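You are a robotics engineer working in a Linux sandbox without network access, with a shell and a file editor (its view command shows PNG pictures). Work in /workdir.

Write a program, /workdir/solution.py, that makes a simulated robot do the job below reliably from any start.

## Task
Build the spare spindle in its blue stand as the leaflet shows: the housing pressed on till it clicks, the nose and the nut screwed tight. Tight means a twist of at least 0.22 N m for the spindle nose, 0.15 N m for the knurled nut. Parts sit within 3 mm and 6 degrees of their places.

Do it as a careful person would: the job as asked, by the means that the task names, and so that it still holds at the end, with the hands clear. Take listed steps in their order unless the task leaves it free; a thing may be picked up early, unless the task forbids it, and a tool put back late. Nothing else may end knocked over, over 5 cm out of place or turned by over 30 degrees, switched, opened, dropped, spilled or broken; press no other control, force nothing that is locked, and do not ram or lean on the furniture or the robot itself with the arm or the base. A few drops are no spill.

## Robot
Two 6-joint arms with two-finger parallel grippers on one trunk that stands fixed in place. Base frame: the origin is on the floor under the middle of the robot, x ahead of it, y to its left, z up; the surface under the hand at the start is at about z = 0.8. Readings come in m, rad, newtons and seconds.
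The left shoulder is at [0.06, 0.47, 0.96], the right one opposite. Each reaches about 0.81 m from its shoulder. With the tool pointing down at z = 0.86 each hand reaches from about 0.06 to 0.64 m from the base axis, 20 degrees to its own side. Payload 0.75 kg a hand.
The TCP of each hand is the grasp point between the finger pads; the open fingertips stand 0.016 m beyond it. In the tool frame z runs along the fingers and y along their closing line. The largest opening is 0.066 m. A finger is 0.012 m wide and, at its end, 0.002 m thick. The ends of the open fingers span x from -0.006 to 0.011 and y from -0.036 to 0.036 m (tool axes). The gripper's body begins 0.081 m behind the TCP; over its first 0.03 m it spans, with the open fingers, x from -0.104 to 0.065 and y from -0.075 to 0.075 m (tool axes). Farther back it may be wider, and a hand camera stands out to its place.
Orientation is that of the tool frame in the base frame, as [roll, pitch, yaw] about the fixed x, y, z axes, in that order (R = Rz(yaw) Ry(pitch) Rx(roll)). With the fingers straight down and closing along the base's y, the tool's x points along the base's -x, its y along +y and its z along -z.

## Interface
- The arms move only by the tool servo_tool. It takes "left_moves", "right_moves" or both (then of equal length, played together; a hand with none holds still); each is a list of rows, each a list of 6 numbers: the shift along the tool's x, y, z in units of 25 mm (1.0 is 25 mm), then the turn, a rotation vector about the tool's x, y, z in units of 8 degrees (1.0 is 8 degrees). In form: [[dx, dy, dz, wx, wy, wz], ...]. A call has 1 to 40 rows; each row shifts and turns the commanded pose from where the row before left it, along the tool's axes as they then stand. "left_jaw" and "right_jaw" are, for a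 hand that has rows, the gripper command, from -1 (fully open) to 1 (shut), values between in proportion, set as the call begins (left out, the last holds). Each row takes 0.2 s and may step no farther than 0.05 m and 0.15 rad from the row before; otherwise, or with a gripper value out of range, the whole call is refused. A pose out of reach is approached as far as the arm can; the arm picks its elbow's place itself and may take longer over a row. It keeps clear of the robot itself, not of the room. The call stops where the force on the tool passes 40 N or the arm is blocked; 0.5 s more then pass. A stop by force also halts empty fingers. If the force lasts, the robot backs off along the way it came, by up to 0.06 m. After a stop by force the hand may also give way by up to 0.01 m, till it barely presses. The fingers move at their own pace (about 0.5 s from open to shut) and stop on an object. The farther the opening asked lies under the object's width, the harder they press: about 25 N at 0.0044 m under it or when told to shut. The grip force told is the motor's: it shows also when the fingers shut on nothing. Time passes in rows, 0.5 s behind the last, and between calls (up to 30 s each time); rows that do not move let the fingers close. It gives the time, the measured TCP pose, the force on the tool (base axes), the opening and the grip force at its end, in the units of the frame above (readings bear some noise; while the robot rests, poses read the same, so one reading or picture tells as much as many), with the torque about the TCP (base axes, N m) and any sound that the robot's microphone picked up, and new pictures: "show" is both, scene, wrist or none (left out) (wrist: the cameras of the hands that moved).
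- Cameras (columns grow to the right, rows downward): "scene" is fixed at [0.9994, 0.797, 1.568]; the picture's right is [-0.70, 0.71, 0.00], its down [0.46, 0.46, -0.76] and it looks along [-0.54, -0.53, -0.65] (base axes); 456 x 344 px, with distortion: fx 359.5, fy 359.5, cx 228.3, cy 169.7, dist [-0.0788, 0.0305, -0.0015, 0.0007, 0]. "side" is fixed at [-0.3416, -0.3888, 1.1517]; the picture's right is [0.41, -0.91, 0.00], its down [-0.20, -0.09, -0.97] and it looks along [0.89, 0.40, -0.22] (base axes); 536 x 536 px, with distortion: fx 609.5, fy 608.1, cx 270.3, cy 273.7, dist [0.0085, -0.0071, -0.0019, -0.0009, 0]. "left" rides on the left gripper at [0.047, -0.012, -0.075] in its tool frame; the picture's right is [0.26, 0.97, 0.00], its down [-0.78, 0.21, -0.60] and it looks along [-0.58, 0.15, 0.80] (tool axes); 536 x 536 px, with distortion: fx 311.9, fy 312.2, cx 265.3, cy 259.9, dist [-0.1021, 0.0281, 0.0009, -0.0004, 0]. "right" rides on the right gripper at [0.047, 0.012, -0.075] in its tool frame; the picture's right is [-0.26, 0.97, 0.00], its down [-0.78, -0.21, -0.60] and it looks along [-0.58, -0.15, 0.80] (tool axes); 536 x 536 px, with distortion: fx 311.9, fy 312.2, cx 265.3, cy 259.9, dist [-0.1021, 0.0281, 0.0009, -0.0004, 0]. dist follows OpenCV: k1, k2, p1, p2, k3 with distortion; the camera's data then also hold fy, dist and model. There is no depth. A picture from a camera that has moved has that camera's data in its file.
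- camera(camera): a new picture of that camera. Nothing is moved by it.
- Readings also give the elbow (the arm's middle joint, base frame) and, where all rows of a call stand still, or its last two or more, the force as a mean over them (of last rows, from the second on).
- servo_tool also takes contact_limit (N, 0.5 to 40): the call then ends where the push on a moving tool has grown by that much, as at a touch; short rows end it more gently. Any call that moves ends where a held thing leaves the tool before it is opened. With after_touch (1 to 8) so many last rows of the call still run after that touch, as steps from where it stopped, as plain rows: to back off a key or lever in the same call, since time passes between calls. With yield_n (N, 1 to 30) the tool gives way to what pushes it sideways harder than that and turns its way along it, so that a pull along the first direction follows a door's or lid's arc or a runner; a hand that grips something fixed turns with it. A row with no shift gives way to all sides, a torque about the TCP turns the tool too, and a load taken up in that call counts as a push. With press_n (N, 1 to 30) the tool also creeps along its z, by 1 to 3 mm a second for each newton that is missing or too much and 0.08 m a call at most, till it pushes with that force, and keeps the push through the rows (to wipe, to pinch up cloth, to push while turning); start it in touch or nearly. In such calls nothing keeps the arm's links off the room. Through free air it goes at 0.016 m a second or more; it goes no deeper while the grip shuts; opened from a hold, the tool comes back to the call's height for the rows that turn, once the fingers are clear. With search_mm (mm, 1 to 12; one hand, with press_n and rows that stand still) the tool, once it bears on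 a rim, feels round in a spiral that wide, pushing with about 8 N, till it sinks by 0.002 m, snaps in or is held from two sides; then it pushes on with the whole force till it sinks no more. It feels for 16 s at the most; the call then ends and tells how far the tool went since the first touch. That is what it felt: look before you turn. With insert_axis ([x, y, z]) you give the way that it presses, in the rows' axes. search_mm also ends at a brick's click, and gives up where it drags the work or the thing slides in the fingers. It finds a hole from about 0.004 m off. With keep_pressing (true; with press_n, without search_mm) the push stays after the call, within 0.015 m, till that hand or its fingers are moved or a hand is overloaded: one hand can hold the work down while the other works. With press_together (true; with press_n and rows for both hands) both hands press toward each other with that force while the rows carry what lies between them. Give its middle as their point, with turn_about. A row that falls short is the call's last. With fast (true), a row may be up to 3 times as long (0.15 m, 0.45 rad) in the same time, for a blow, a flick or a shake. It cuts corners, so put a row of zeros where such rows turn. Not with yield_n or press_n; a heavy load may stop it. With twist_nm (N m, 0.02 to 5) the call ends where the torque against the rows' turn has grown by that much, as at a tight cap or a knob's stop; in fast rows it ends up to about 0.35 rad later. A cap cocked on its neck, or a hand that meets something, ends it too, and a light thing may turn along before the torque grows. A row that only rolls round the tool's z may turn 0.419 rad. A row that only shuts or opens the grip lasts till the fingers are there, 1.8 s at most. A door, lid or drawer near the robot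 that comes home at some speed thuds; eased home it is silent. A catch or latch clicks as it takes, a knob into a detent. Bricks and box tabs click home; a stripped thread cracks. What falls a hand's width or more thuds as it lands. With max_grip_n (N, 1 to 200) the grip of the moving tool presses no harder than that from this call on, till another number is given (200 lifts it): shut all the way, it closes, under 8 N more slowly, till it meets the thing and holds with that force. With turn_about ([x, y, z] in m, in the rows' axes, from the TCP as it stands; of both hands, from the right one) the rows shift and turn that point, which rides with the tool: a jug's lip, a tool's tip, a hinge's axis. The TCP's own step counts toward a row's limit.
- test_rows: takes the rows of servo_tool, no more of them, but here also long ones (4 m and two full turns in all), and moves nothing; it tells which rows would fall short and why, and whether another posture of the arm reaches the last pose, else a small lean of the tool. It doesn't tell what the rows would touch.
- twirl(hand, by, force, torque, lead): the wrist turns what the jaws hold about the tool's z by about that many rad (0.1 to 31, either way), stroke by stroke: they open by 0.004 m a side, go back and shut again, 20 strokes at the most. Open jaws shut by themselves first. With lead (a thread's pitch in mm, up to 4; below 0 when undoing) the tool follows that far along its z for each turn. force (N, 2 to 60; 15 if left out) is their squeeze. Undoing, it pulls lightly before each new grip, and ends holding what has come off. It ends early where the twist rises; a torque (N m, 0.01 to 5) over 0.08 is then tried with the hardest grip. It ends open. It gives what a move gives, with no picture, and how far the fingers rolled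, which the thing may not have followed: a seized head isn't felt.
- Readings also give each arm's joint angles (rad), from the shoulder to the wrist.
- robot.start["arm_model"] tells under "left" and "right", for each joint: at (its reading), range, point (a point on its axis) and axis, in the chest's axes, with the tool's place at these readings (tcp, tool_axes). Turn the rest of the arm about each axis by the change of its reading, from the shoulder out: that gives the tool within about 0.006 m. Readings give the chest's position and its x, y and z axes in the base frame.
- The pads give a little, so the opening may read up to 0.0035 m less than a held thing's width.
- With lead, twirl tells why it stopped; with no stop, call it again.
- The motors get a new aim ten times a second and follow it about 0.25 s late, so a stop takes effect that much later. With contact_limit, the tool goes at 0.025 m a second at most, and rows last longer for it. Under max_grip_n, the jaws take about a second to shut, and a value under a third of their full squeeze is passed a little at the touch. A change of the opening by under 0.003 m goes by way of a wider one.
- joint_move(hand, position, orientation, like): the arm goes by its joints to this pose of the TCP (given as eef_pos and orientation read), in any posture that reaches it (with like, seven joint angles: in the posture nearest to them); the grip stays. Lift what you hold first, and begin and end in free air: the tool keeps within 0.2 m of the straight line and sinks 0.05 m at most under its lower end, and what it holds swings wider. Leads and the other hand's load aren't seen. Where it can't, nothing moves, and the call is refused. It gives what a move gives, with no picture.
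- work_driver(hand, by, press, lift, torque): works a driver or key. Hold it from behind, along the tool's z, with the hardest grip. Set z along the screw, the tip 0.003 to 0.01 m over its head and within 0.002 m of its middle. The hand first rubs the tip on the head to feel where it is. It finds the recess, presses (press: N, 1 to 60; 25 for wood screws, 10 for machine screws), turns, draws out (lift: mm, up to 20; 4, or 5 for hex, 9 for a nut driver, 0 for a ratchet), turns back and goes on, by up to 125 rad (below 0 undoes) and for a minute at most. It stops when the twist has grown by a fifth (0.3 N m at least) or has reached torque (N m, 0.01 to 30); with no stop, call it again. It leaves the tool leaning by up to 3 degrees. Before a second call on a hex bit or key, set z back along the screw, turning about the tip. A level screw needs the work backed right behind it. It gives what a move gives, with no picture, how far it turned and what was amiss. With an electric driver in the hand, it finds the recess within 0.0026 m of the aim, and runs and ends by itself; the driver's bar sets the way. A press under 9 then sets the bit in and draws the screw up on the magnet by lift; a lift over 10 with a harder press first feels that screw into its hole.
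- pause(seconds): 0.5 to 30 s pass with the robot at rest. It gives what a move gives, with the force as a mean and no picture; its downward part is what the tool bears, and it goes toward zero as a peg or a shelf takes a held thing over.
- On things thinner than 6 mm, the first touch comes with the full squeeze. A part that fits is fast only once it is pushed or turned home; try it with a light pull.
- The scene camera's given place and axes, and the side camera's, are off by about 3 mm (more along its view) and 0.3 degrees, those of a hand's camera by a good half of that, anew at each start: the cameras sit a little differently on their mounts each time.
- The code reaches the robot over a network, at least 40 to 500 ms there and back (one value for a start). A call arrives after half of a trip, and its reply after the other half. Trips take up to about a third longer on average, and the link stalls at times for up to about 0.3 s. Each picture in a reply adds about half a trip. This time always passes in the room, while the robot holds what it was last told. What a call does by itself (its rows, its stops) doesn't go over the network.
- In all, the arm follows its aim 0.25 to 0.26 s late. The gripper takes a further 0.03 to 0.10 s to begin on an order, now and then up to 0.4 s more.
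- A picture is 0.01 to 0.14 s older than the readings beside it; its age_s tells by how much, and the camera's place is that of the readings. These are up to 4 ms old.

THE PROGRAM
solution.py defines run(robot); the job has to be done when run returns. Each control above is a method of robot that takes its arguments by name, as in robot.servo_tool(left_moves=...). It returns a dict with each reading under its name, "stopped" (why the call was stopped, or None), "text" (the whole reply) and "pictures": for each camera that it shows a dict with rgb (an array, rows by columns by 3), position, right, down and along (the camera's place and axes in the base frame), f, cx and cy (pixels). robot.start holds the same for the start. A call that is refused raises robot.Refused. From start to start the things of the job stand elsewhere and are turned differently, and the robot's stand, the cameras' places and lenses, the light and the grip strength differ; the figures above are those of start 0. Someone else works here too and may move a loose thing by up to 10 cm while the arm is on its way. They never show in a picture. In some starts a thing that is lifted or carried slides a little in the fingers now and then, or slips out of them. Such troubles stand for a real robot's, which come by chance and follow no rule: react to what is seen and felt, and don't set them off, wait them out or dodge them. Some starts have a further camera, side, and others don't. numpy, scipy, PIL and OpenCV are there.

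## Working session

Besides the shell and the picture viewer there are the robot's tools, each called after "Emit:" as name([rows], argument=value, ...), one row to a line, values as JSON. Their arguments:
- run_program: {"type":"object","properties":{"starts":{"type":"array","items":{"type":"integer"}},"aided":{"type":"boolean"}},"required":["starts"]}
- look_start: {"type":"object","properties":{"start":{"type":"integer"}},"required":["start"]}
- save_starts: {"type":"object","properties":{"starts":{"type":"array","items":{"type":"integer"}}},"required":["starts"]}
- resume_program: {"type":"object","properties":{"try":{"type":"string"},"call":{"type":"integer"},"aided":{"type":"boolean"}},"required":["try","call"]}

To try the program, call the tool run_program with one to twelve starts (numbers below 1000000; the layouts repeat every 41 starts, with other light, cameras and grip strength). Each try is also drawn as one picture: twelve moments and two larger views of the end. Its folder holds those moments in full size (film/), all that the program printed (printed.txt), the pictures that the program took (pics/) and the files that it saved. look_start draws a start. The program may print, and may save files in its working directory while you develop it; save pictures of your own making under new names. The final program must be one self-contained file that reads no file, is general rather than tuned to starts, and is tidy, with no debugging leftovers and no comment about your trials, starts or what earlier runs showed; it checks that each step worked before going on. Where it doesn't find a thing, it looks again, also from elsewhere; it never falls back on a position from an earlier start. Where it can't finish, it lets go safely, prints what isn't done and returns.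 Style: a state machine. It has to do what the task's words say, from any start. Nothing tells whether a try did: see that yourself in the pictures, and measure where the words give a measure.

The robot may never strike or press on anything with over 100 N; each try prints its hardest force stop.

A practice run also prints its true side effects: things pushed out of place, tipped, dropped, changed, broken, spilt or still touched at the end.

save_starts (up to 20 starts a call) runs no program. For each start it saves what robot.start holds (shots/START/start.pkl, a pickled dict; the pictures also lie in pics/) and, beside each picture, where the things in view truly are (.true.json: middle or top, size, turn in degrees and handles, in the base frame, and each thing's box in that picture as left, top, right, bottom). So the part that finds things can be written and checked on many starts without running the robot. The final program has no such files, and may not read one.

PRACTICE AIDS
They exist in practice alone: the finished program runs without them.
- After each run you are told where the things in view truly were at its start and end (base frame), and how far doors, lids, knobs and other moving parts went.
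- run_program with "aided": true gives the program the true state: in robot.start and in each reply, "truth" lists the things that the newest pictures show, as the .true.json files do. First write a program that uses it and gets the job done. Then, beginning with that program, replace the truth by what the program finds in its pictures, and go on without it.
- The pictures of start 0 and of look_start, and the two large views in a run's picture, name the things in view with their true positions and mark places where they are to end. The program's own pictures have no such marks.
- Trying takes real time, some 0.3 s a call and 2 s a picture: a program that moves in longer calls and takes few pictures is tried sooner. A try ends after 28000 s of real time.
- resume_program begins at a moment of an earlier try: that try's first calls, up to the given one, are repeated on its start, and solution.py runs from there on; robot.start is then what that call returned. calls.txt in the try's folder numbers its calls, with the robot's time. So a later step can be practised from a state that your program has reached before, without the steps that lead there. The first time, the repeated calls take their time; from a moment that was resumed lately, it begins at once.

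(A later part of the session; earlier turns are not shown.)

```bash
cd /workdir; ls; wc -l src/*; cat src/50_arm.py
```

```text
build.py
ckpt
dev
pics
runs
shots
solution.py
src
start0
v
   117 src/10_geometry.py
   195 src/20_shapes.py
   110 src/30_kit.py
   169 src/40_vision.py
   302 src/50_arm.py
   268 src/60_cell.py
    56 src/65_finding.py
   188 src/66_spotting.py
   117 src/68_looking.py
   285 src/70_skills.py
   164 src/80_threads.py
   275 src/90_job.py
  2246 total
# ---------------------------------------------------------------- arms

UPPER_ARM, FOREARM, HAND, BEND = 0.30594, 0.3, 0.1997, 0.1974
LOWEST = np.array([-3.0, -1.75, 0.1, -2.9, 0.2, -2.9])
HIGHEST = np.array([3.0, 1.17, 3.0, 2.9, 2.1, 2.9])
SLACK = np.array([2.5, 8.0, 7.0, 2.0, 4.0, 1.5]) * 1e-3    # half of each joint's dead band, rad
SAG = np.array([0.0, -8.0, -7.5, 0.0, -2.0, 0.0]) * 1e-3   # command less reading in the middle of that band
WELL_BENT = 0.66                                            # straighter than this, the elbow follows short moves badly
STIFFNESS = np.array([43.0, 265.0, 227.0, 10.4, 37.0, 10.4])  # N m per rad
FULL_OPENING = 0.066
PINCH = np.array([4.0, 0, 15.0]) * MM                       # where the fingertips bear on a part

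# One finger, in the tool frame less half the opening: its tip and its root, and the edges that its camera sees well.
FINGER = [[(x, y, 15.9) for x in (-1.6, 8.4) for y in (0, 1.6)] + [(x, y, -37) for x in (-20, 19) for y in (5, 24.5)],
          [(x, y, z) for y in (5.5, 27) for x, z in
           ((19, -37), (26, -44), (28, -51), (25, -58), (19, -81), (-21, -81), (-25.5, -52), (-20, -37))]]
FINGER_EDGES = np.array([[(-3.02, 0.22, 11.45), (-23.67, 5.90, -46.53)], [(-0.96, -0.17, 15.64), (7.31, 0.08, 16.36)],
                         [(0.81, 2.00, -5.16), (-15.66, 6.43, -52.02)], [(2.49, 1.92, -4.32), (9.50, 5.25, -39.49)],
                         [(9.28, 2.34, 11.82), (14.92, 14.76, -16.41)]]) * MM
FINGER_HULLS = [(side, Hull(np.array(corners) * (1, side, 1))) for corners in FINGER for side in (-1, 1)]
PALM_HULLS = [box((-104, -20), (-24, 24), (-130, -81)), box((-34, 30), (-75, 75), (-112, -81)),
              box((25, 65), (-35, 35), (-112, -70)), box((-45, 45), (-45, 45), (-235, -112))]


def hand_hulls(tool, opening):
    return ([Thing("finger", hull, shifted(tool, tool[:3, 1] * side * opening / 2)) for side, hull in FINGER_HULLS]
            + [Thing("palm", hull, tool) for hull in PALM_HULLS])


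class FingerEdges:
    """The edges of both open fingers, as a shape."""
    middle = np.zeros(3)

    def __init__(self, opening):
        t = np.linspace(0, 1, 25)[:, None, None]
        start, end = FINGER_EDGES[:, 0], FINGER_EDGES[:, 1]
        points = (start + t * (end - start)).reshape(-1, 3) + (0, opening / 2, 0)
        tangents = np.tile(unit(end - start), (len(t), 1))
        self.points, self.tangents = (np.vstack([v, v * (1, -1, 1)]) for v in (points, tangents))

    def edges(self, eye, step):
        return self.points, self.tangents, 0 * self.points, np.zeros(len(self.points), int)

    def hides(self, points, eye):
        return np.zeros(len(points), bool)


class Arm:
    """One arm: its readings, its command, and a Kalman filter on how the true pose differs from the read one.

    The filter's states are offsets of the six joints, sag of three of them, a shift and a tilt of the shoulder, an
    offset of the tool, and a rest that holds only near the present posture.
    """
    REST = np.repeat([0.7 * MM, 0.15 * DEG], 3)
    PRIOR = np.concatenate([np.array([1.5, 1, 1, 3, 3, 3]) * DEG, np.full(3, 1 * DEG), np.array([20, 20, 10]) * MM,
                            np.full(2, 0.3 * DEG), np.repeat([1 * MM, 0.2 * DEG], 3), REST])

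    def __init__(self, side, reply):
        self.side, self.sign = side, 1 if side == "left" else -1
        self.shoulder = np.array([0.06, 0.47 * self.sign, 0.96])
        self.base = frame()
        self.forget()
        self.read(reply)
        self.edges = np.array([SAG - SLACK, SAG + SLACK])
        self.reset_aim()
        self.jaw = FULL_OPENING
        self.held = self.in_hand = None
        self.mount = None
        self.parked = np.array([-1.15 * self.sign, -0.8, 2.25, 0, 1.1, 0])

    def forget(self):
        self.errors, self.doubt = np.zeros(len(self.PRIOR)), np.diag(self.PRIOR ** 2)
        self.seen_at, self.calibrated = None, False

    # kinematics as the motors tell it, in the robot's frame

    def links(self, q):
        """The tool's pose, and each joint's axis with a point on it."""
        waist = about_z(q[0])
        fore = waist @ about_y(q[1] + q[2])
        rolled = fore @ about_z(q[3])
        tool = rolled @ about_y(q[4]) @ about_z(q[5])
        elbow = self.shoulder + UPPER_ARM * (waist @ about_y(q[1] + BEND))[:, 2]
        wrist = elbow + FOREARM * fore[:, 2]
        axes = np.array([UP, waist[:, 1], waist[:, 1], fore[:, 2], rolled[:, 1], tool[:, 2]])
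        return frame(tool, wrist + HAND * tool[:, 2]), axes, np.array([self.shoulder] * 2 + [elbow] + [wrist] * 3)

    def forward(self, q):
        return self.links(q)[0]

    def jacobian(self, q, point=np.zeros(3)):
        """Twist of a point of the tool for each joint's turn."""
        tool, axes, pivots = self.links(q)
        return np.hstack([cross(axes, apply(tool, point) - pivots), axes]).T

    def backward(self, tool):
        """Joints for a pose, with the elbow up and the wrist bent forward; None if it is out of reach."""
        x, y, z = wrist = tool[:3, 3] - HAND * tool[:3, 2] - self.shoulder
        bend = (wrist @ wrist - UPPER_ARM ** 2 - FOREARM ** 2) / (2 * UPPER_ARM * FOREARM)
        if abs(bend) > 1:
            return None
        waist, elbow = np.arctan2(y, x), np.arccos(bend)
        lift = np.arctan2(np.hypot(x, y), z) - np.arctan2(FOREARM * np.sin(elbow), UPPER_ARM + FOREARM * bend)
        hand = (about_z(waist) @ about_y(lift + elbow)).T @ tool[:3, :3]
        return np.array([waist, lift - BEND, elbow + BEND, np.arctan2(hand[1, 2], hand[0, 2]),
                         np.arccos(np.clip(hand[2, 2], -1, 1)), np.arctan2(hand[2, 1], -hand[2, 0])])

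    def nearest(self, tool, q, damping=0.003):
        """Joints for a pose, found by small steps from q."""
        for _ in range(6):
            jacobian, miss = self.jacobian(q), twist_between(self.forward(q), tool)
            q = q + np.linalg.solve(jacobian.T @ jacobian + damping ** 2 * np.eye(6), jacobian.T @ miss)
        return q

    def read(self, reply):
        def value(name):
            return np.array(reply[f"{self.side}_{name}"], float)
        joints = value("joint angles")[[0, 1, 3, 4, 5, 6]] * np.array([-self.sign, 1, 1, -self.sign, 1, -self.sign])
        pose = frame(Rotation.from_euler("xyz", value("orientation")).as_matrix(), value("eef_pos"))
        self.q = self.nearest(pose, joints, 0.02)
        self.unexplained = inverse(self.forward(self.q)) @ pose
        self.opening = float(value("gripper_width"))
        self.force, self.torque = value("force"), value("torque")

    # the true pose, in the board's frame

    def tool_at(self, q, errors=None):
        e = self.errors if errors is None else errors
        upper, fore, hand = np.sin(q[1] + BEND), np.sin(q[1] + q[2]), np.sin(q[1] + q[2] + q[4] * np.cos(q[3]))
        sag = np.array([0, e[6] * (0.55 * upper + 0.35 * fore + 0.1 * hand), e[7] * (0.78 * fore + 0.22 * hand),
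                        0, e[8] * hand, 0])
        tool = turned_about(self.forward(q + e[:6] + sag), self.shoulder, rotation([e[12], e[13], 0]))
        return moved(self.base @ shifted(tool, e[9:12]) @ moved(frame(), e[14:20]), e[20:])

    @property
    def tool(self):
        return self.tool_at(self.q) @ self.unexplained

    def joints_for(self, tool, near=None):
        """The readings at which the tool truly has that pose; None if it is out of reach."""
        q = self.backward(inverse(self.base) @ tool) if near is None else near
        for _ in range(3 if near is None else 4):
            if q is None:
                return None
            wanted = self.forward(q) @ inverse(self.tool_at(q)) @ tool
            q = self.backward(wanted) if near is None else self.nearest(wanted, q)
        return q

    def heading(self, point):
        """The bearing of a point from the shoulder."""
        x, y, _ = point - apply(self.base, self.shoulder)
        return np.arctan2(y, x)

    def strain(self, q):
        """How awkward a posture is; infinite if the arm cannot take it."""
        if q is None or (q < LOWEST).any() or (q > HIGHEST).any() or q[2] < 0.52:
            return np.inf
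        return (min((q[3] / 0.9) ** 2, 1 + abs(q[3]) / 2) + (q[5] / 2.5) ** 2 + (max(0.85 - q[2], 0) / 0.3) ** 2
                + (max(0.42 - q[4], 0) / 0.12) ** 2)

    def spheres(self, q):
        """Spheres (x, y, z, radius) around the forearm and the hand."""
        tool, _, pivots = self.links(q)
        forearm = pivots[2] + np.linspace(0, 1, 6)[:, None] * (pivots[3] - pivots[2])
        hand = np.array([(0, 0, -150, 50), (0, 45, -100, 40), (0, -45, -100, 40), (35, 0, -95, 38), (-68, 0, -100, 42)]
                        + [(0, side * (self.opening / MM / 2 + y), z, r) for side in (-1, 1)
                           for y, z, r in ((15, -50, 30), (10, -18, 20), (3, 6, 12))]) * MM
        points = apply(self.base, np.vstack([forearm, apply(tool, hand[:, :3])]) + self.errors[9:12])
        return np.column_stack([points, np.concatenate([np.full(6, 0.045), hand[:, 3]])])

    def cloud(self, q, opening):
        """Points (x, y, z, radius) of the forearm and the hand."""
        points = np.vstack([apply(hull.pose, hull.shape.wires) for hull in hand_hulls(self.tool_at(q), opening)])
        return np.vstack([self.spheres(q)[:6], np.column_stack([points, np.full(len(points), 4 * MM)])])

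    def camera(self):
        """The camera's pose, and its change with each state of the filter."""
        if self.seen_at is not None:
            keep = np.exp(-np.abs(self.q - self.seen_at).sum() / 1.0 - 0.02)
            scale = np.concatenate([np.ones(20), np.full(6, keep)])
            self.errors = self.errors * scale
            self.doubt = self.doubt * np.outer(scale, scale) + np.diag((1 - scale ** 2) * self.PRIOR ** 2)
        self.seen_at = self.q
        mount = self.unexplained @ self.mount
        pose = self.tool_at(self.q) @ mount
        slopes = [twist_between(pose, self.tool_at(self.q, self.errors + step) @ mount) / 1e-6
                  for step in np.eye(len(self.errors)) * 1e-6]
        return pose, np.array(slopes).T

    def view(self, picture):
        pose, slopes = self.camera()
        view = View(picture, pose, slopes @ self.doubt @ slopes.T)
        for hull in hand_hulls(self.tool, self.opening)[:4]:
            corners = hull.shape.corners
            t = np.linspace(0, 1, 7)[:, None, None, None]
            points = apply(hull.pose, (corners[:, None] * t + corners * (1 - t)).reshape(-1, 3))
            points = points[(points - view.eye) @ view.pose[:3, 2] > 8 * MM]
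            cv2.fillConvexPoly(view.mask, cv2.convexHull(np.round(view.project(points)).astype(np.int32)), 1)
        view.mask = cv2.dilate(view.mask, cv2.getStructuringElement(cv2.MORPH_ELLIPSE, (9, 9)))
        view.slopes = slopes
        return view

    def learn(self, view):
        """Takes a view's fitted camera pose into the filter."""
        slopes = view.slopes
        before = slopes @ self.doubt @ slopes.T
        gain = self.doubt @ slopes.T @ np.linalg.inv(before)
        self.doubt = self.doubt - gain @ (before - view.doubt) @ gain.T
        for _ in range(3):
            pose = self.tool_at(self.q) @ self.unexplained @ self.mount
            self.errors = self.errors + gain @ twist_between(pose, view.pose)

    def find_mount(self, picture, reply):
        """Finds how the camera sits on the hand from the edges of the open fingers."""
        read = frame(Rotation.from_euler("xyz", reply[f"{self.side}_orientation"]).as_matrix(),
                     reply[f"{self.side}_eef_pos"])
        told, fingers = inverse(read) @ camera_pose(picture), Thing("fingers", FingerEdges(self.opening), frame())
        view, trials = View(picture, told), []
        for shift in itertools.product((-2 * MM, 0, 2 * MM), (-2 * MM, 2 * MM), (-4 * MM, 0, 4 * MM)):
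            view.pose, view.doubt = told @ frame(None, shift), spread(2 * MM, 0.2 * DEG)
            trials.append((fit([view], [fingers], [[]], (6, 4, 3, 2, 1.3, 0.9, 0.7))[view, fingers][1], view.pose))
        self.mount = max(trials, key=lambda trial: trial[0])[1]

    # commands

    def band(self, q):
        """Command less reading of each joint while it turns back and forth. The shoulder's band grows with the reach."""
        reach = max(0, 0.55 * np.sin(q[1] + BEND) + 0.4 * np.sin(q[1] + q[2]))
        return self.edges - np.outer([43e-3, 7e-3], [0, reach, 0, 0, 0, 0])

    def reset_aim(self):
        """At the start and after a stop the command lies in the middle of the dead bands."""
        self.edges = self.edges - self.edges.mean(0) + SAG
        self.aim = self.forward(self.q + self.band(self.q).mean(0))

    def lag(self):
        return self.nearest(self.aim, self.q, 0.02) - self.q

    def learn_band(self, motion):
        """A joint that has just moved freely stands at an edge of its dead band, which shows where that edge lies."""
        low, high = self.lag() - self.band(self.q)
        back, forth = (0.9 * np.clip(sense * motion / 3e-3 - 0.7, 0, 1) for sense in (-1, 1))
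        low, high = np.where(low < 0, 0.7 + back / 4, back) * low, np.where(high > 0, 0.7 + forth / 4, forth) * high
        width = np.clip(self.edges[1] - self.edges[0] + 0.3 * (high - low), 1.2 * SLACK, 3.5 * SLACK)
        edges = np.where(abs(low) > abs(high), self.edges[0] + low + np.outer([0, 1], width),
                         self.edges[1] + high - np.outer([1, 0], width))
        if np.abs(edges.mean(0) - SAG).max() < 0.05:
            self.edges = edges

    def rows(self, path, pace, push):
        """Rows along a path of joints. Each joint's command leads by its dead band, and by what makes the push.

        The pace is a share of the longest plain row. From 1 on each point of the path is one row; over 1 a fast one.
        """
        low, high = self.band(self.q)
        rows, last, within = [], self.q, np.clip((self.lag() - low) / (high - low), 0, 1)
        for goal in path:
            jacobian, (low, high) = self.jacobian(last), self.band(goal)
            within = np.clip(within + (goal - last) / 4e-3, 0, 1)
            lead = low + within * (high - low) + jacobian.T @ push / STIFFNESS
            travel = np.abs(jacobian * (goal - last))
            length = max(np.linalg.norm(travel[:3].sum(1)) / 0.05, np.linalg.norm(travel[3:].sum(1)) / 0.17)
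            count = int(length / pace) if pace < 1 else 0
            for share in np.linspace(0, 1, count + 2)[0 if count else 1:]:
                rows += self.rows_to(self.forward(last + share * (goal - last) + lead), pace=max(1, pace))
            last = goal
        return rows

    def rows_to(self, aim, step=0.047, pace=1):
        twist = twist_between(self.aim, aim)
        count = 1 + int(max(np.linalg.norm(twist[:3]) / step, np.linalg.norm(twist[3:]) / 0.148) / pace)
        rows = []
        for _ in range(count):
            local = twist.reshape(2, 3) @ self.aim[:3, :3] / count
            rows.append([float(v) for v in (local / [[0.025], [8 * DEG]]).ravel()])
            self.aim = moved(self.aim, twist / count)
        return rows

    def nudged(self, point, shift, turn):
        """The command that shifts a point of the tool so far, though some joints may stay within their dead bands."""
        low, high = self.band(self.q)
        lag, jacobian = np.clip(self.lag(), low, high), self.jacobian(self.q)
        joints = np.linalg.solve(jacobian.T @ jacobian + 1e-4 * np.eye(6), jacobian.T)
        here = apply(self.tool_at(self.q), point)
        lever = np.array([apply(self.tool_at(self.q + step), point) - here for step in np.eye(6) * 1e-6]).T / 1e-6
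        command = np.concatenate([shift, turn]).reshape(2, 3) @ self.base[:3, :3]
        for _ in range(200):
            lead = lag + joints @ command.ravel()
            command[0] += 0.4 * (shift - lever @ (lead - np.clip(lead, low, high))) @ self.base[:3, :3]
        return moved(self.aim, command.ravel())

    def slant(self, q, aside):
        """A steep way down, per unit of height, along which neither the shoulder nor the elbow has to turn back."""
        _, axes, pivots = self.links(q)
        shoulder, elbow = cross(axes[1], pivots[3] - pivots[1:3])
        way = 0.5 * shoulder / -shoulder[2] + 0.5 * elbow / -elbow[2] + UP
        return self.base[:3, :3] @ (way / max(1, np.linalg.norm(way) / 0.3) - UP + aside * axes[1])


def camera_pose(picture):
    axes = np.column_stack([picture["right"], picture["down"], picture["along"]])
    return frame(Rotation.from_matrix(axes).as_matrix(), picture["position"])
```

```bash
cd /workdir; cat src/60_cell.py
```

```text
# ---------------------------------------------------------------- the robot at the bench

AGREED = 0.33    # share of the known edges that a picture has to show for its camera's pose to count


class Trouble(Exception):
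    """A step did not work."""


class Cell:
    """Both arms and what is known of the things around them."""

    def __init__(self, robot):
        self.robot = robot
        self.arms = [Arm(side, robot.start) for side in ("left", "right")]
        self.fixtures = fixtures()
        self.parts = {name: Part(name) for name in PROFILES}
        self.furniture = furniture()
        self.dice = np.random.default_rng(0)
        self.latched, self.lost_at = False, None

    def other(self, arm):
        return self.arms[arm is self.arms[0]]

    def known_parts(self):
        return [part for part in self.parts.values() if part.pose is not None]

    def spindle(self):
        return [part for part in self.parts.values() if part.seated]

    def line_up(self):
        """Puts the seated parts on one axis, through the mean of the places at which the upper ones were seen."""
        middle = np.mean([part.place[:2] for part in self.spindle()[3:]], axis=0)
        for part in self.spindle():
            part.pose = frame(None, np.append(middle, part.level))

    # calls

    def take(self, reply):
        for sound in re.findall("snap|pop", str(reply.get("heard"))):
            self.latched = sound == "snap"
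        for arm in self.arms:
            arm.read(reply)
            if arm.held:
                arm.held.pose = arm.tool @ arm.in_hand
        return reply

    def servo(self, rows, **options):
        """Plays rows for one or both arms, with the jaws as last wished."""
        length = max(len(r) for r in rows.values())
        rows = {arm: r + [[0.0] * 6] * (length - len(r)) for arm, r in rows.items()}
        jaws = {f"{arm.side}_jaw": float(np.clip(1 - 2 * arm.jaw / FULL_OPENING, -1, 1)) for arm in rows}
        for first in range(0, length, 40):
            moves = {f"{arm.side}_moves": r[first:first + 40] for arm, r in rows.items()}
            reply = self.take(self.robot.servo_tool(**moves, **jaws, **options))
            if "out of reach" in reply["text"]:
                reply = {**reply, "stopped": "a pose was out of reach"}
            if reply["stopped"]:
                for arm in rows:
                    arm.reset_aim()
                break
        for arm in self.arms:
            if arm.held and arm.opening < arm.held.width - min(6 * MM, 0.6 * arm.held.width):
                part, arm.held = arm.held, None
                self.lost_at, part.pose = part.middle, None
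                raise Trouble(f"the {part.name} slipped out of the {arm.side} hand")
        return reply

    def follow(self, paths, pace=0.8, push=(0, 0, 0, 0, 0, 0), free=True, **options):
        """Moves arms along paths of joints. `push` is the force and torque that the tool should bring to bear."""
        rows = {arm: arm.rows(path, pace, (np.reshape(push, (2, 3)) @ arm.base[:3, :3]).ravel())
                for arm, path in paths.items()}
        before = {arm: ([arm.q] + list(path))[-2] for arm, path in paths.items()}
        reply = self.servo(rows, **options, **({"fast": True} if pace > 1 else {}))
        if free and not reply["stopped"]:
            for arm, path in paths.items():
                arm.learn_band(np.median([before[arm], path[-1], arm.q], axis=0) - before[arm])
        return reply

    def line(self, arm, goal, step=10 * MM):
        """Joints along the straight line from the tool's pose to the goal."""
        start = arm.tool
        twist = twist_between(start, goal)
        count = 1 + int(max(np.linalg.norm(twist[:3]) / step, np.linalg.norm(twist[3:]) / 0.2))
        path = [arm.q]
        for share in np.arange(1, count + 1) / count:
            path.append(arm.joints_for(moved(start, twist * share) @ inverse(arm.unexplained), path[-1]))
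        return path[1:]

    def slide(self, arm, goal, **options):
        return self.follow({arm: self.line(arm, goal)}, **options)

    def nudge(self, arm, point, to, turn=(0, 0, 0), free=True, **options):
        """Moves a point of the tool to a place nearby."""
        before, aim = arm.q, arm.nudged(point, to - apply(arm.tool, point), turn)
        reply = self.servo({arm: arm.rows_to(aim, 5 * MM)}, **options)
        if free and not reply["stopped"]:
            arm.learn_band(arm.q - before)
        return reply

    def press(self, arm, force, **options):
        """Makes the fingertips push down with that force, beyond the joints' friction."""
        (low, high), lead = arm.band(arm.q), -force * arm.jacobian(arm.q, PINCH)[2] / STIFFNESS
        lead += (low + high + np.clip(lead / 2e-3, -1, 1) * (high - low)) / 2
        return self.servo({arm: arm.rows_to(arm.forward(arm.q + lead))}, **options)

    def relax(self, arm, **options):
        """Sets the command to the middle of the dead bands, where the arm neither presses nor creeps."""
        return self.press(arm, 0, **options)

    def come_down(self, arm, tool):
        """Travels to a pose by way of a point above it, so that the joints arrive turning as they do on the way down."""
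        goal = arm.joints_for(tool)
        self.travel(arm, goal if goal is None else goal - np.array([0, 0.06, 0.03, 0, -0.09, 0]))
        self.drive(arm, [goal], pace=0.3)

    def set_jaw(self, arm, opening, rows=3, **options):
        arm.jaw = opening
        return self.servo({arm: [[0.0] * 6] * rows}, **options)

    # looking

    def pictures(self, *arms):
        return self.servo({arm: [[0.0] * 6] for arm in arms}, show="wrist")["pictures"]

    def views(self, *arms):
        pictures = self.pictures(*arms)
        return {arm: arm.view(pictures[arm.side]) for arm in arms}

    def hiders(self, arm):
        other = self.other(arm)
        return [BOARD] + self.fixtures[3:] + self.known_parts() + hand_hulls(other.tool, other.opening)

    def measure(self, views, things=(), widths=(3, 2, 1.3, 0.9, 0.7)):
        """Fits the cameras to the fixtures, and those of the things that are in doubt to the pictures."""
        support = fit(list(views.values()), self.fixtures + list(things), [self.hiders(arm) for arm in views], widths)
        for arm, view in views.items():
            counts, shares = np.array([value for (seen, _), value in support.items() if seen is view]).T
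            view.agreement = counts @ shares / (counts.sum() + 10)
            if view.agreement > AGREED:
                arm.learn(view)
        for arm in self.arms:
            if arm.held in things:
                arm.in_hand = inverse(arm.tool) @ arm.held.pose
        note("measure", views, things, support)
        return support

    def calibrate(self, views, things=()):
        for arm, view in views.items():
            unsure = np.sqrt(np.diag(view.doubt)[3:].max())
            if unsure > 0.4 * DEG:
                span = min(9 * DEG, 3 * unsure)
                turn_onto_edges(view, self.fixtures + list(things), arm.tool[:3, 3], span, span / 8)
        return self.measure(views, things, (7, 5, 4, 3, 2, 1.3, 0.9, 0.7))

    # keeping clear

    def cloud(self, arm, leaving_out=(), other_at=None):
        """Points (x, y, z, radius) of all that the arm has to keep clear of, with the other arm as it is or at a posture."""
        other = self.other(arm)
        things = [t for t in self.fixtures[3:] + self.known_parts() if t is not arm.held and t not in leaving_out]
        points = np.vstack([apply(thing.pose, thing.shape.cloud) for thing in things])
        return np.vstack([np.column_stack([points, np.zeros(len(points))]),
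                          other.cloud(other.q if other_at is None else other_at, other.opening)])

    def clearance(self, arm, q, cloud, opening=None, carrying=True):
        """How far the hand, the forearm and what is held keep from the cloud, the board and the table."""
        tool = arm.tool_at(q)
        near = cloud[np.linalg.norm(cloud[:, :3] - apply(tool, UP * -0.08), axis=1) - cloud[:, 3] < 0.2]
        gaps = [0.05]
        for hull in hand_hulls(tool, opening or max(arm.opening, arm.jaw)):
            margin = 0 if hull.name == "finger" else 3 * MM
            gaps.append(height_over_bench(apply(hull.pose, hull.shape.corners)) - margin)
            if len(near):
                gaps.append((hull.shape.distance(apply(inverse(hull.pose), near[:, :3])) - near[:, 3]).min() - margin)
        if carrying and arm.held:
            shape, pose = arm.held.shape, tool @ arm.in_hand
            gaps.append(height_over_bench(apply(pose, shape.cloud)))
            if len(near):
                local = apply(inverse(pose), near[:, :3]) - shape.middle
                gap = np.maximum(np.hypot(local[:, 0], local[:, 1]) - shape.radius, abs(local[:, 2]) - shape.middle[2])
                gaps.append((gap - near[:, 3]).min())
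        high = cloud[cloud[:, 2] + cloud[:, 3] > 0.05]
        spheres = arm.spheres(q)
        forearm = spheres[:6]
        gaps += [(hull.distance(spheres[:, :3]) - spheres[:, 3]).min() for hull in self.furniture]
        gaps.append((np.linalg.norm(high[:, None, :3] - forearm[:, :3], axis=2) - high[:, 3:] - forearm[:, 3]).min())
        return min(gaps)

    def route(self, arm, goal, margin, rounds):
        """The shortest clear path of joints to the goal, through a growing net of postures; None if there is none."""
        cloud, ends = self.cloud(arm), np.array([arm.q, goal])
        gaps, heights = np.array([(self.clearance(arm, q, cloud), arm.tool_at(q)[2, 3]) for q in ends]).T
        lengths = np.array([0.55, 0.55, 0.45, 0.15, 0.2, 0.08])

        def clear(q):
            away = np.linalg.norm((q - ends) * lengths, axis=1)
            return (arm.tool_at(q)[2, 3] > min(0.11, *(heights - 5 * MM + 0.2 * away))
                    and self.clearance(arm, q, cloud) > min(margin, *(gaps - MM + margin * away / 0.1)))

        def passable(a, b):
            count = int(np.abs(b - a) @ lengths / 0.02) + 1
            return all(clear(a + (b - a) * k / count) for k in sorted(range(1, count), key=lambda k: -(k & -k)))

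        nodes, verdicts = [*ends, arm.parked], {}
        fresh = [end + by * np.array([0, -1, 0.15, 0, 0.85 * np.cos(end[3]), 0]) for end in ends for by in (0.12, 0.3, 0.6)]
        fresh += [np.array([waist, -0.5, 1.6, *end[3:]]) for end in ends if abs(end[3]) > 1 for waist in (end[0], arm.parked[0])]
        fresh += [arm.nearest(pose, end, 0.05) for end in ends for by in (0.04, 0.1)
                  for pose in (backed_off(arm.forward(end), by), shifted(arm.forward(end), UP * by))]
        for _ in range(rounds):
            nodes += [q for q in np.clip(fresh, LOWEST, HIGHEST) if clear(q)]
            while True:
                costs = cdist(nodes * lengths, nodes * lengths) + 0.05
                for pair, verdict in verdicts.items():
                    costs[pair] = costs[pair] * verdict
                (distances, before), way = dijkstra(costs, indices=0, return_predecessors=True), [1]
                while way[0] > 0:
                    way.insert(0, before[way[0]])
                if way[0] < 0:
                    break
                for a, b in zip(way, way[1:]):
                    if (a, b) not in verdicts:
                        verdicts[a, b] = verdicts[b, a] = passable(nodes[a], nodes[b])
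                    if not verdicts[a, b]:
                        break
                else:
                    return [nodes[k] for k in way[1:]]
            shut_in = np.array(nodes)[min(np.isfinite(distances), np.isinf(distances), key=sum)]
            fresh = [self.dice.choice(shut_in) + self.dice.normal(0, step / lengths) for step in (0.015, 0.03, 0.06) * 7]
        return None

    def way_to(self, arm, goal):
        return self.route(arm, goal, 18 * MM, 3) or self.route(arm, goal, 11 * MM, 5) or self.route(arm, goal, 5 * MM, 12)

    def drive(self, arm, path, pace=0.8):
        reply = self.follow({arm: [q for corner in path[:-1] for q in (corner, corner)] + path[-1:]}, pace)
        if reply["stopped"]:
            raise Trouble(f"the {arm.side} arm was stopped: {reply['stopped']}")

    def travel(self, arm, goal):
        path = None if goal is None else self.way_to(arm, goal)
        if not path:
            raise Trouble(f"the {arm.side} arm has no clear way")
        self.drive(arm, path)

    def park(self, arm):
        if np.abs(arm.q - arm.parked).max() > 0.1:
            self.travel(arm, arm.parked)

    def fold(self):
        """Parks both arms before anything is known: each hand is drawn in to its shoulder before the waist turns."""
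        tucked = [-1.0, 2.55, 0, 1.15, 0]
        reply = self.follow({arm: [np.array([waist, *tucked]) for waist in np.repeat([arm.q[0], arm.parked[0]], 2)]
                             + [arm.parked] for arm in self.arms})
        if reply["stopped"]:
            raise Trouble(f"the arms were stopped: {reply['stopped']}")


def height_over_bench(points):
    outside = np.maximum(abs(points[:, 0] - 5 * MM) - 130 * MM, abs(points[:, 1]) - 280 * MM)
    return np.minimum(np.maximum(points[:, 2], outside), points[:, 2] - TABLE).min()


def leaning(point, heading, lean, pose=None):
    """The tool with its fingertips on a point of a pose's frame, leaning from that frame's axis, the camera low."""
    turn = about_z(heading) @ about_y(np.pi - lean)
    tool = frame(turn, point - turn @ PINCH)
    return tool if pose is None else pose @ tool
```

```bash
cd /workdir; cat src/70_skills.py
```

```text
# ---------------------------------------------------------------- taking and placing

class Grip:
    """A way to take a part: the arm, its heading and lean about the part's axis, and the play between the fingers."""

    def __init__(self, part, arm, heading, lean, play):
        self.part, self.arm, self.lean = part, arm, lean
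        self.opening = min(FULL_OPENING, part.width + play)
        self.on_part = backed_off(leaning(UP * part.grip, heading, lean), -2.5 * MM * (abs(part.axis[2]) < 0.5))

    def tool(self, height=0.0):
        """The tool's pose at a height on its way down, which runs in the plane of the fingers."""
        tool = self.part.pose @ self.on_part
        if height:
            way, across = self.arm.slant(self.arm.joints_for(tool), 0), tool[:3, 1]
            tool = shifted(tool, -height * (way - across * (way @ across)))
        return tool

    def gap(self, cell, cloud):
        """How far the hand keeps from the cloud on its way down, up to 3 mm; nought if the arm cannot go that way."""
        gap = 3 * MM
        for height in (0, 0.02, 0.06):
            q = self.arm.joints_for(self.tool(height))
            gap = min(gap, cell.clearance(self.arm, q, cloud, self.opening)) if self.arm.strain(q) < np.inf else 0
            if gap <= 0:
                break
        return gap


def best_placing(cell, arm, part, in_hand, poses):
    """The cheapest turn about the part's axis at which the arm can hold it in each of the poses: (cost, turn)."""
    cloud, options = cell.cloud(arm, [part], cell.other(arm).parked), []
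    for turn in np.arange(36) * 10 * DEG:
        tools = [pose @ frame(about_z(turn)) @ inverse(in_hand) for pose in poses]
        options.append((max(arm.strain(arm.backward(inverse(arm.base) @ tool)) for tool in tools), turn, tools))
    for cost, turn, tools in sorted(options, key=lambda option: option[0])[:12]:
        joints = [arm.joints_for(tool) for tool in tools] if cost < np.inf else [None]
        if all(arm.strain(q) < np.inf and cell.clearance(arm, q, cloud, part.width + 4 * MM, False) > 0 for q in joints):
            return cost, turn
    return np.inf, None


def awkwardness(up):
    """The cost of the hand's lean, from the upward direction in its frame. Best is a fair lean with the camera low."""
    return ((np.arctan2(abs(up[0]), -up[2]) / DEG - 38) / 28) ** 2 + 1.5 * (up[0] > 0.2) + 3 * up[1] ** 2


def onto_spindle(cell, arm, part, in_hand, detour):
    """The cost of bringing a part that is held so onto the spindle, and its turn there.

    There is no turn if it is cheaper to set the part down first, with that cost for the detour.
    """
    cost, turn = best_placing(cell, arm, part, in_hand, [frame(None, UP * z) for z in (part.landing + 2 * MM, part.entry + 0.03)])
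    cost += awkwardness(in_hand[:3, 2])
    by_mat = detour + onto_mat(cell, arm, part, in_hand)[0] if cost > detour else np.inf
    return (by_mat, None) if by_mat < cost else (cost, turn)


def onto_mat(cell, arm, part, in_hand):
    """The cost of setting a part that is held so on a free spot of the mat, and its pose there.

    It should stand upright, unless it is slender; else it should lie with its top toward the arm.
    """
    spots = np.mgrid[-0.09:0.1:0.015, -0.25:0.26:0.015, 0:1].reshape(3, -1).T
    room = cdist(spots[:, :2], cell.cloud(arm, [part], cell.other(arm).parked)[:, :2]).min(1) - part.shape.reach
    spots = spots[np.argsort(np.linalg.norm(spots - (-0.05, 0.13 * arm.sign, 0), axis=1) - 10 * np.minimum(room, 0.04))]
    for cost, veer in enumerate((None, 0, 45, -45, 90, -90, 135, -135, 180)):
        for spot in spots[:12:4] if cost or not part.holders else ():
            pose = frame(None, spot)
            if cost:
                turn = about_z(arm.heading(spot) + veer * DEG) @ about_y(-np.pi / 2)
                pose = frame(turn, spot + UP * part.shape.radius - turn @ part.shape.middle)
            strain, turn = best_placing(cell, arm, part, in_hand, [pose, shifted(pose, UP * 0.06)])
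            if turn is not None:
                return 0.5 * (cost + strain), pose @ frame(about_z(turn))
    return np.inf, None


def plan_grip(cell, part, detour):
    """The cheapest grip with which one arm can take the part and bring it on; None if there is none."""
    options, onward, faces = [], {}, [part.pose]
    if part.name in TWO_FACED and part.axis[2] < 0.5:
        faces.append(part.pose @ frame(about_y(np.pi), 2 * part.shape.middle))
    leans = np.concatenate([np.arange(20, 160, 7.5), -np.arange(20, 160, 7.5)]) * DEG
    for face, heading, lean in itertools.product(faces, np.arange(0, 360, 10) * DEG, leans):
        tool = face @ leaning(UP * part.grip, heading, lean)
        for arm in cell.arms if tool[2, 2] < -0.3 else ():
            strain = max(arm.strain(arm.backward(inverse(arm.base) @ shifted(tool, UP * z))) for z in (0, 0.06))
            options.append((strain + awkwardness(tool[2, :3]), arm, face, heading, lean))
    clouds = {arm: cell.cloud(arm, [part], cell.other(arm).parked) + (0, 0, 0, MM) for arm in cell.arms}
    least, best, best_face = np.inf, None, part.pose
    for cost, arm, part.pose, heading, lean in sorted(options, key=lambda option: option[0]):
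        for play, risk in ((14 * MM, 0), (9 * MM, 1), (5 * MM, 3)):
            if cost + risk + onward.get((arm, lean), 0) < least:
                grip = Grip(part, arm, heading, lean, play)
                gap = grip.gap(cell, clouds[arm])
                if gap > 0:
                    if (arm, lean) not in onward:
                        onward[arm, lean] = onto_spindle(cell, arm, part, inverse(grip.on_part), detour)[0]
                    total = cost + risk + onward[arm, lean] + 2 * (1 - gap / (3 * MM))
                    if total < least:
                        least, best, best_face = total, grip, part.pose
    part.pose = best_face
    note("plan", part.name, round(least, 2), *([best.arm.side, round(best.lean / DEG), round(best.opening * 1e3)] if best else []))
    return best


def hemmed_in(cell, part):
    """Tells if there will be no grip on the part any more, once those before it stand on the spindle."""
    if np.hypot(*part.middle[:2]) > 0.14:
        return False
    poses = {earlier: earlier.pose for earlier in itertools.takewhile(lambda other: other is not part, cell.parts.values())}
    for earlier in poses:
        earlier.pose = frame(None, UP * earlier.seat)
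    grip = plan_grip(cell, part, 4)
    for earlier, pose in poses.items():
        earlier.pose = pose
    return grip is None or grip.opening < min(FULL_OPENING, part.width + 9 * MM)


def take(cell, grip):
    """Comes down on the part and shuts the fingers. Tells if the part was still there, and is held."""
    arm, part = grip.arm, grip.part

    def step(height, turn=(0, 0, 0)):
        cell.nudge(arm, PINCH, apply(grip.tool(height), PINCH), turn)
        note("step", height * 1e3, (apply(arm.tool, PINCH) - apply(grip.tool(height), PINCH)) * 1e3, arm.force)

    arm.jaw = grip.opening
    over = min(apply(part.pose, part.shape.cloud)[:, 2].max() - apply(grip.tool(), PINCH)[2], 25 * MM)
    cell.come_down(arm, grip.tool(over + 28 * MM))
    if not examine(cell, [arm], part, resting_doubt(part.pose, 2 * MM, 3 * DEG)):
        return False
    step(over + 12 * MM, twist_between(arm.tool, grip.tool())[3:])
    step(min(over + 3 * MM, 12 * MM))
    if not examine(cell, [arm], part, resting_doubt(part.pose, MM, 2 * DEG)):
        return False
    step(3 * MM)
    step(0.3 * MM)
    cell.set_jaw(arm, 0, max_grip_n=200)
    note("gripped", arm)
    if not -3.2 * MM < arm.opening - part.width < 2 * MM:
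        return False
    arm.held, arm.in_hand, part.turned = part, inverse(arm.tool) @ part.pose, 0
    return True


def rise(cell, arm, by):
    cell.slide(arm, shifted(arm.tool, UP * by), pace=0.3)


def let_go(cell, arm, opening):
    """Opens the fingers without pressing, and draws them back and up."""
    cell.relax(arm)
    arm.held = None
    cell.set_jaw(arm, min(opening, FULL_OPENING))
    cell.slide(arm, shifted(arm.tool, -unit(arm.tool[:3, 2] * (1, 1, 0)) * 50 * MM + UP * 45 * MM), pace=0.4)


def draw_back(cell, arm, opening, by):
    """Opens the fingers without pressing, and draws them straight back."""
    cell.relax(arm)
    cell.set_jaw(arm, min(opening, FULL_OPENING), max_grip_n=200)
    cell.slide(arm, backed_off(arm.tool, by), pace=0.4)


def guide_of(cell, part):
    return cell.parts.get(GUIDES.get(part.name, "rotor"))


def centre_line(cell, part, z):
    """The point at that height of the line along which a part goes in."""
    guide = guide_of(cell, part)
    if guide is None:
        return UP * z
    if guide.name == "rotor":
        return guide.place + guide.axis * (z - guide.place[2]) / guide.axis[2]
    return np.append(guide.middle[:2], z)


def on_spindle(part):
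    return np.hypot(*part.place[:2]) < 15 * MM and part.place[2] < part.entry + 12 * MM


def astray(cell, part, way, by, tilt):
    """Tells if the part tilts, or is off the way that leads to the mouth of its seat."""
    miss = part.place - centre_line(cell, part, part.entry)
    return np.linalg.norm(miss + way * miss[2]) > by or angle_between(part.axis, UP) > tilt


def glide_in(cell, arm, eyes, way):
    """Brings the held part's foot down onto the mouth of its seat. Tells if the pictures showed it there."""
    part = arm.held

    def goal(height):
        return centre_line(cell, part, part.entry) - way * height * MM

    def step(height):
        cell.nudge(arm, arm.in_hand[:3, 3], goal(height), cross(part.axis, UP) * (height > 5))
        note("glide", height, (part.place - goal(height)) * 1e3, part.axis[:2] / DEG)

    step(14)
    for _ in range(3):
        step(7.5)
        seen = examine(cell, eyes, part, spread(0.8 * MM, 1.2 * DEG), guide_of(cell, part))
        if seen and not astray(cell, part, way, 3 * MM, 2.5 * DEG):
            break
    else:
        return False
    for height in (3.5, 1.5, 0.3):
        step(height)
    return True


def lower(cell, arm, lightly):
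    """Lowers the held part along its line in short steps, if lightly only to just over its seat. Tells if it bears."""
    part, free_force, stalled = arm.held, arm.force[2], 0
    line, floor = functools.partial(centre_line, cell, part), part.landing + 2 * MM * lightly
    for _ in range(45):
        z, before = part.place[2], arm.q
        if lightly and z < floor + 1.2 * MM:
            return False
        step = 2 * MM if z > part.entry - 4 * MM or stalled else np.clip((z - floor) / 1.5, 2 * MM, 12 * MM)
        gain = 0.5 * (z > floor + 2 * MM and not stalled)
        cell.nudge(arm, arm.in_hand[:3, 3], part.place + (line(z - step) - part.place) * (gain, gain, 1),
                   gain * cross(part.axis, UP), free=False)
        stalled = 0 if z - part.place[2] > 0.5 * step else stalled + 1
        note("lower", (part.place - line(part.place[2]))[:2] * 1e3, round(part.place[2] * 1e3, 1), part.axis[:2] / DEG, arm.force, cell.latched)
        if not stalled:
            arm.learn_band(arm.q - before)
        elif stalled > 6 or arm.force[2] - free_force > 2.5 and stalled >= 3 - (z < floor + 3 * MM) - lightly:
            break
    cell.relax(arm)
    return True


def draw_off(cell, arm):
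    part = arm.held
    for _ in range(20):
        if part.place[2] < part.entry + 20 * MM:
            cell.nudge(arm, arm.in_hand[:3, 3], centre_line(cell, part, part.place[2] + 12 * MM), free=False)


def feel_in(cell, arm, press):
    """Lets the robot feel round for the way in, where a part has come to bear on a rim."""
    reply = cell.servo({arm: [[0.0] * 6] * 3}, press_n=press, search_mm=3, insert_axis=[float(v) for v in -arm.tool[2, :3]])
    note("feel", arm.held.place * 1e3, reply["stopped"])
    cell.relax(arm)


def press_till_click(cell, arm):
    """Presses the housing, which that hand grips, till its catch has taken. Tells if it has."""
    for force in (3, 5, 7, 10, 14, 18):
        if not cell.latched:
            cell.press(arm, force)
            note("press", arm, force, cell.latched)
            if cell.latched or force > 5:
                cell.relax(arm)
    return cell.latched


def find_on_spindle(cell, eyes, part, height):
    """Fits a part on the spindle, at the height where it belongs or else higher up. Tells if it was seen."""
    for z in dict.fromkeys([height, part.seat, *np.arange(part.landing, part.entry + 4 * MM, 7 * MM)]) if eyes else ():
        part.pose = frame(None, centre_line(cell, part, z))
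        if examine(cell, eyes, part, spread([MM, MM, 1.5 * MM], 1.5 * DEG)):
            return True
    part.pose = None
    return False


def put_down(cell, arm):
    """Sets the held part down on the mat."""
    part = arm.held
    pose = onto_mat(cell, arm, part, arm.in_hand)[1]
    if pose is None:
        raise Trouble(f"the {part.name} cannot be set down")
    cell.come_down(arm, shifted(pose, UP * 20 * MM) @ inverse(arm.in_hand))
    examine(cell, [arm], part, spread(1.5 * MM, 3 * DEG))
    for height in (10 * MM, 4 * MM, MM, -MM):
        cell.nudge(arm, arm.in_hand[:3, 3], pose[:3, 3] + UP * height, cross(part.axis, pose[:3, 2]) * (height > MM), height > 0)
    cell.relax(arm)
    arm.held = None
    cell.set_jaw(arm, min(part.width + 12 * MM, FULL_OPENING))
    rise(cell, arm, 60 * MM)
```

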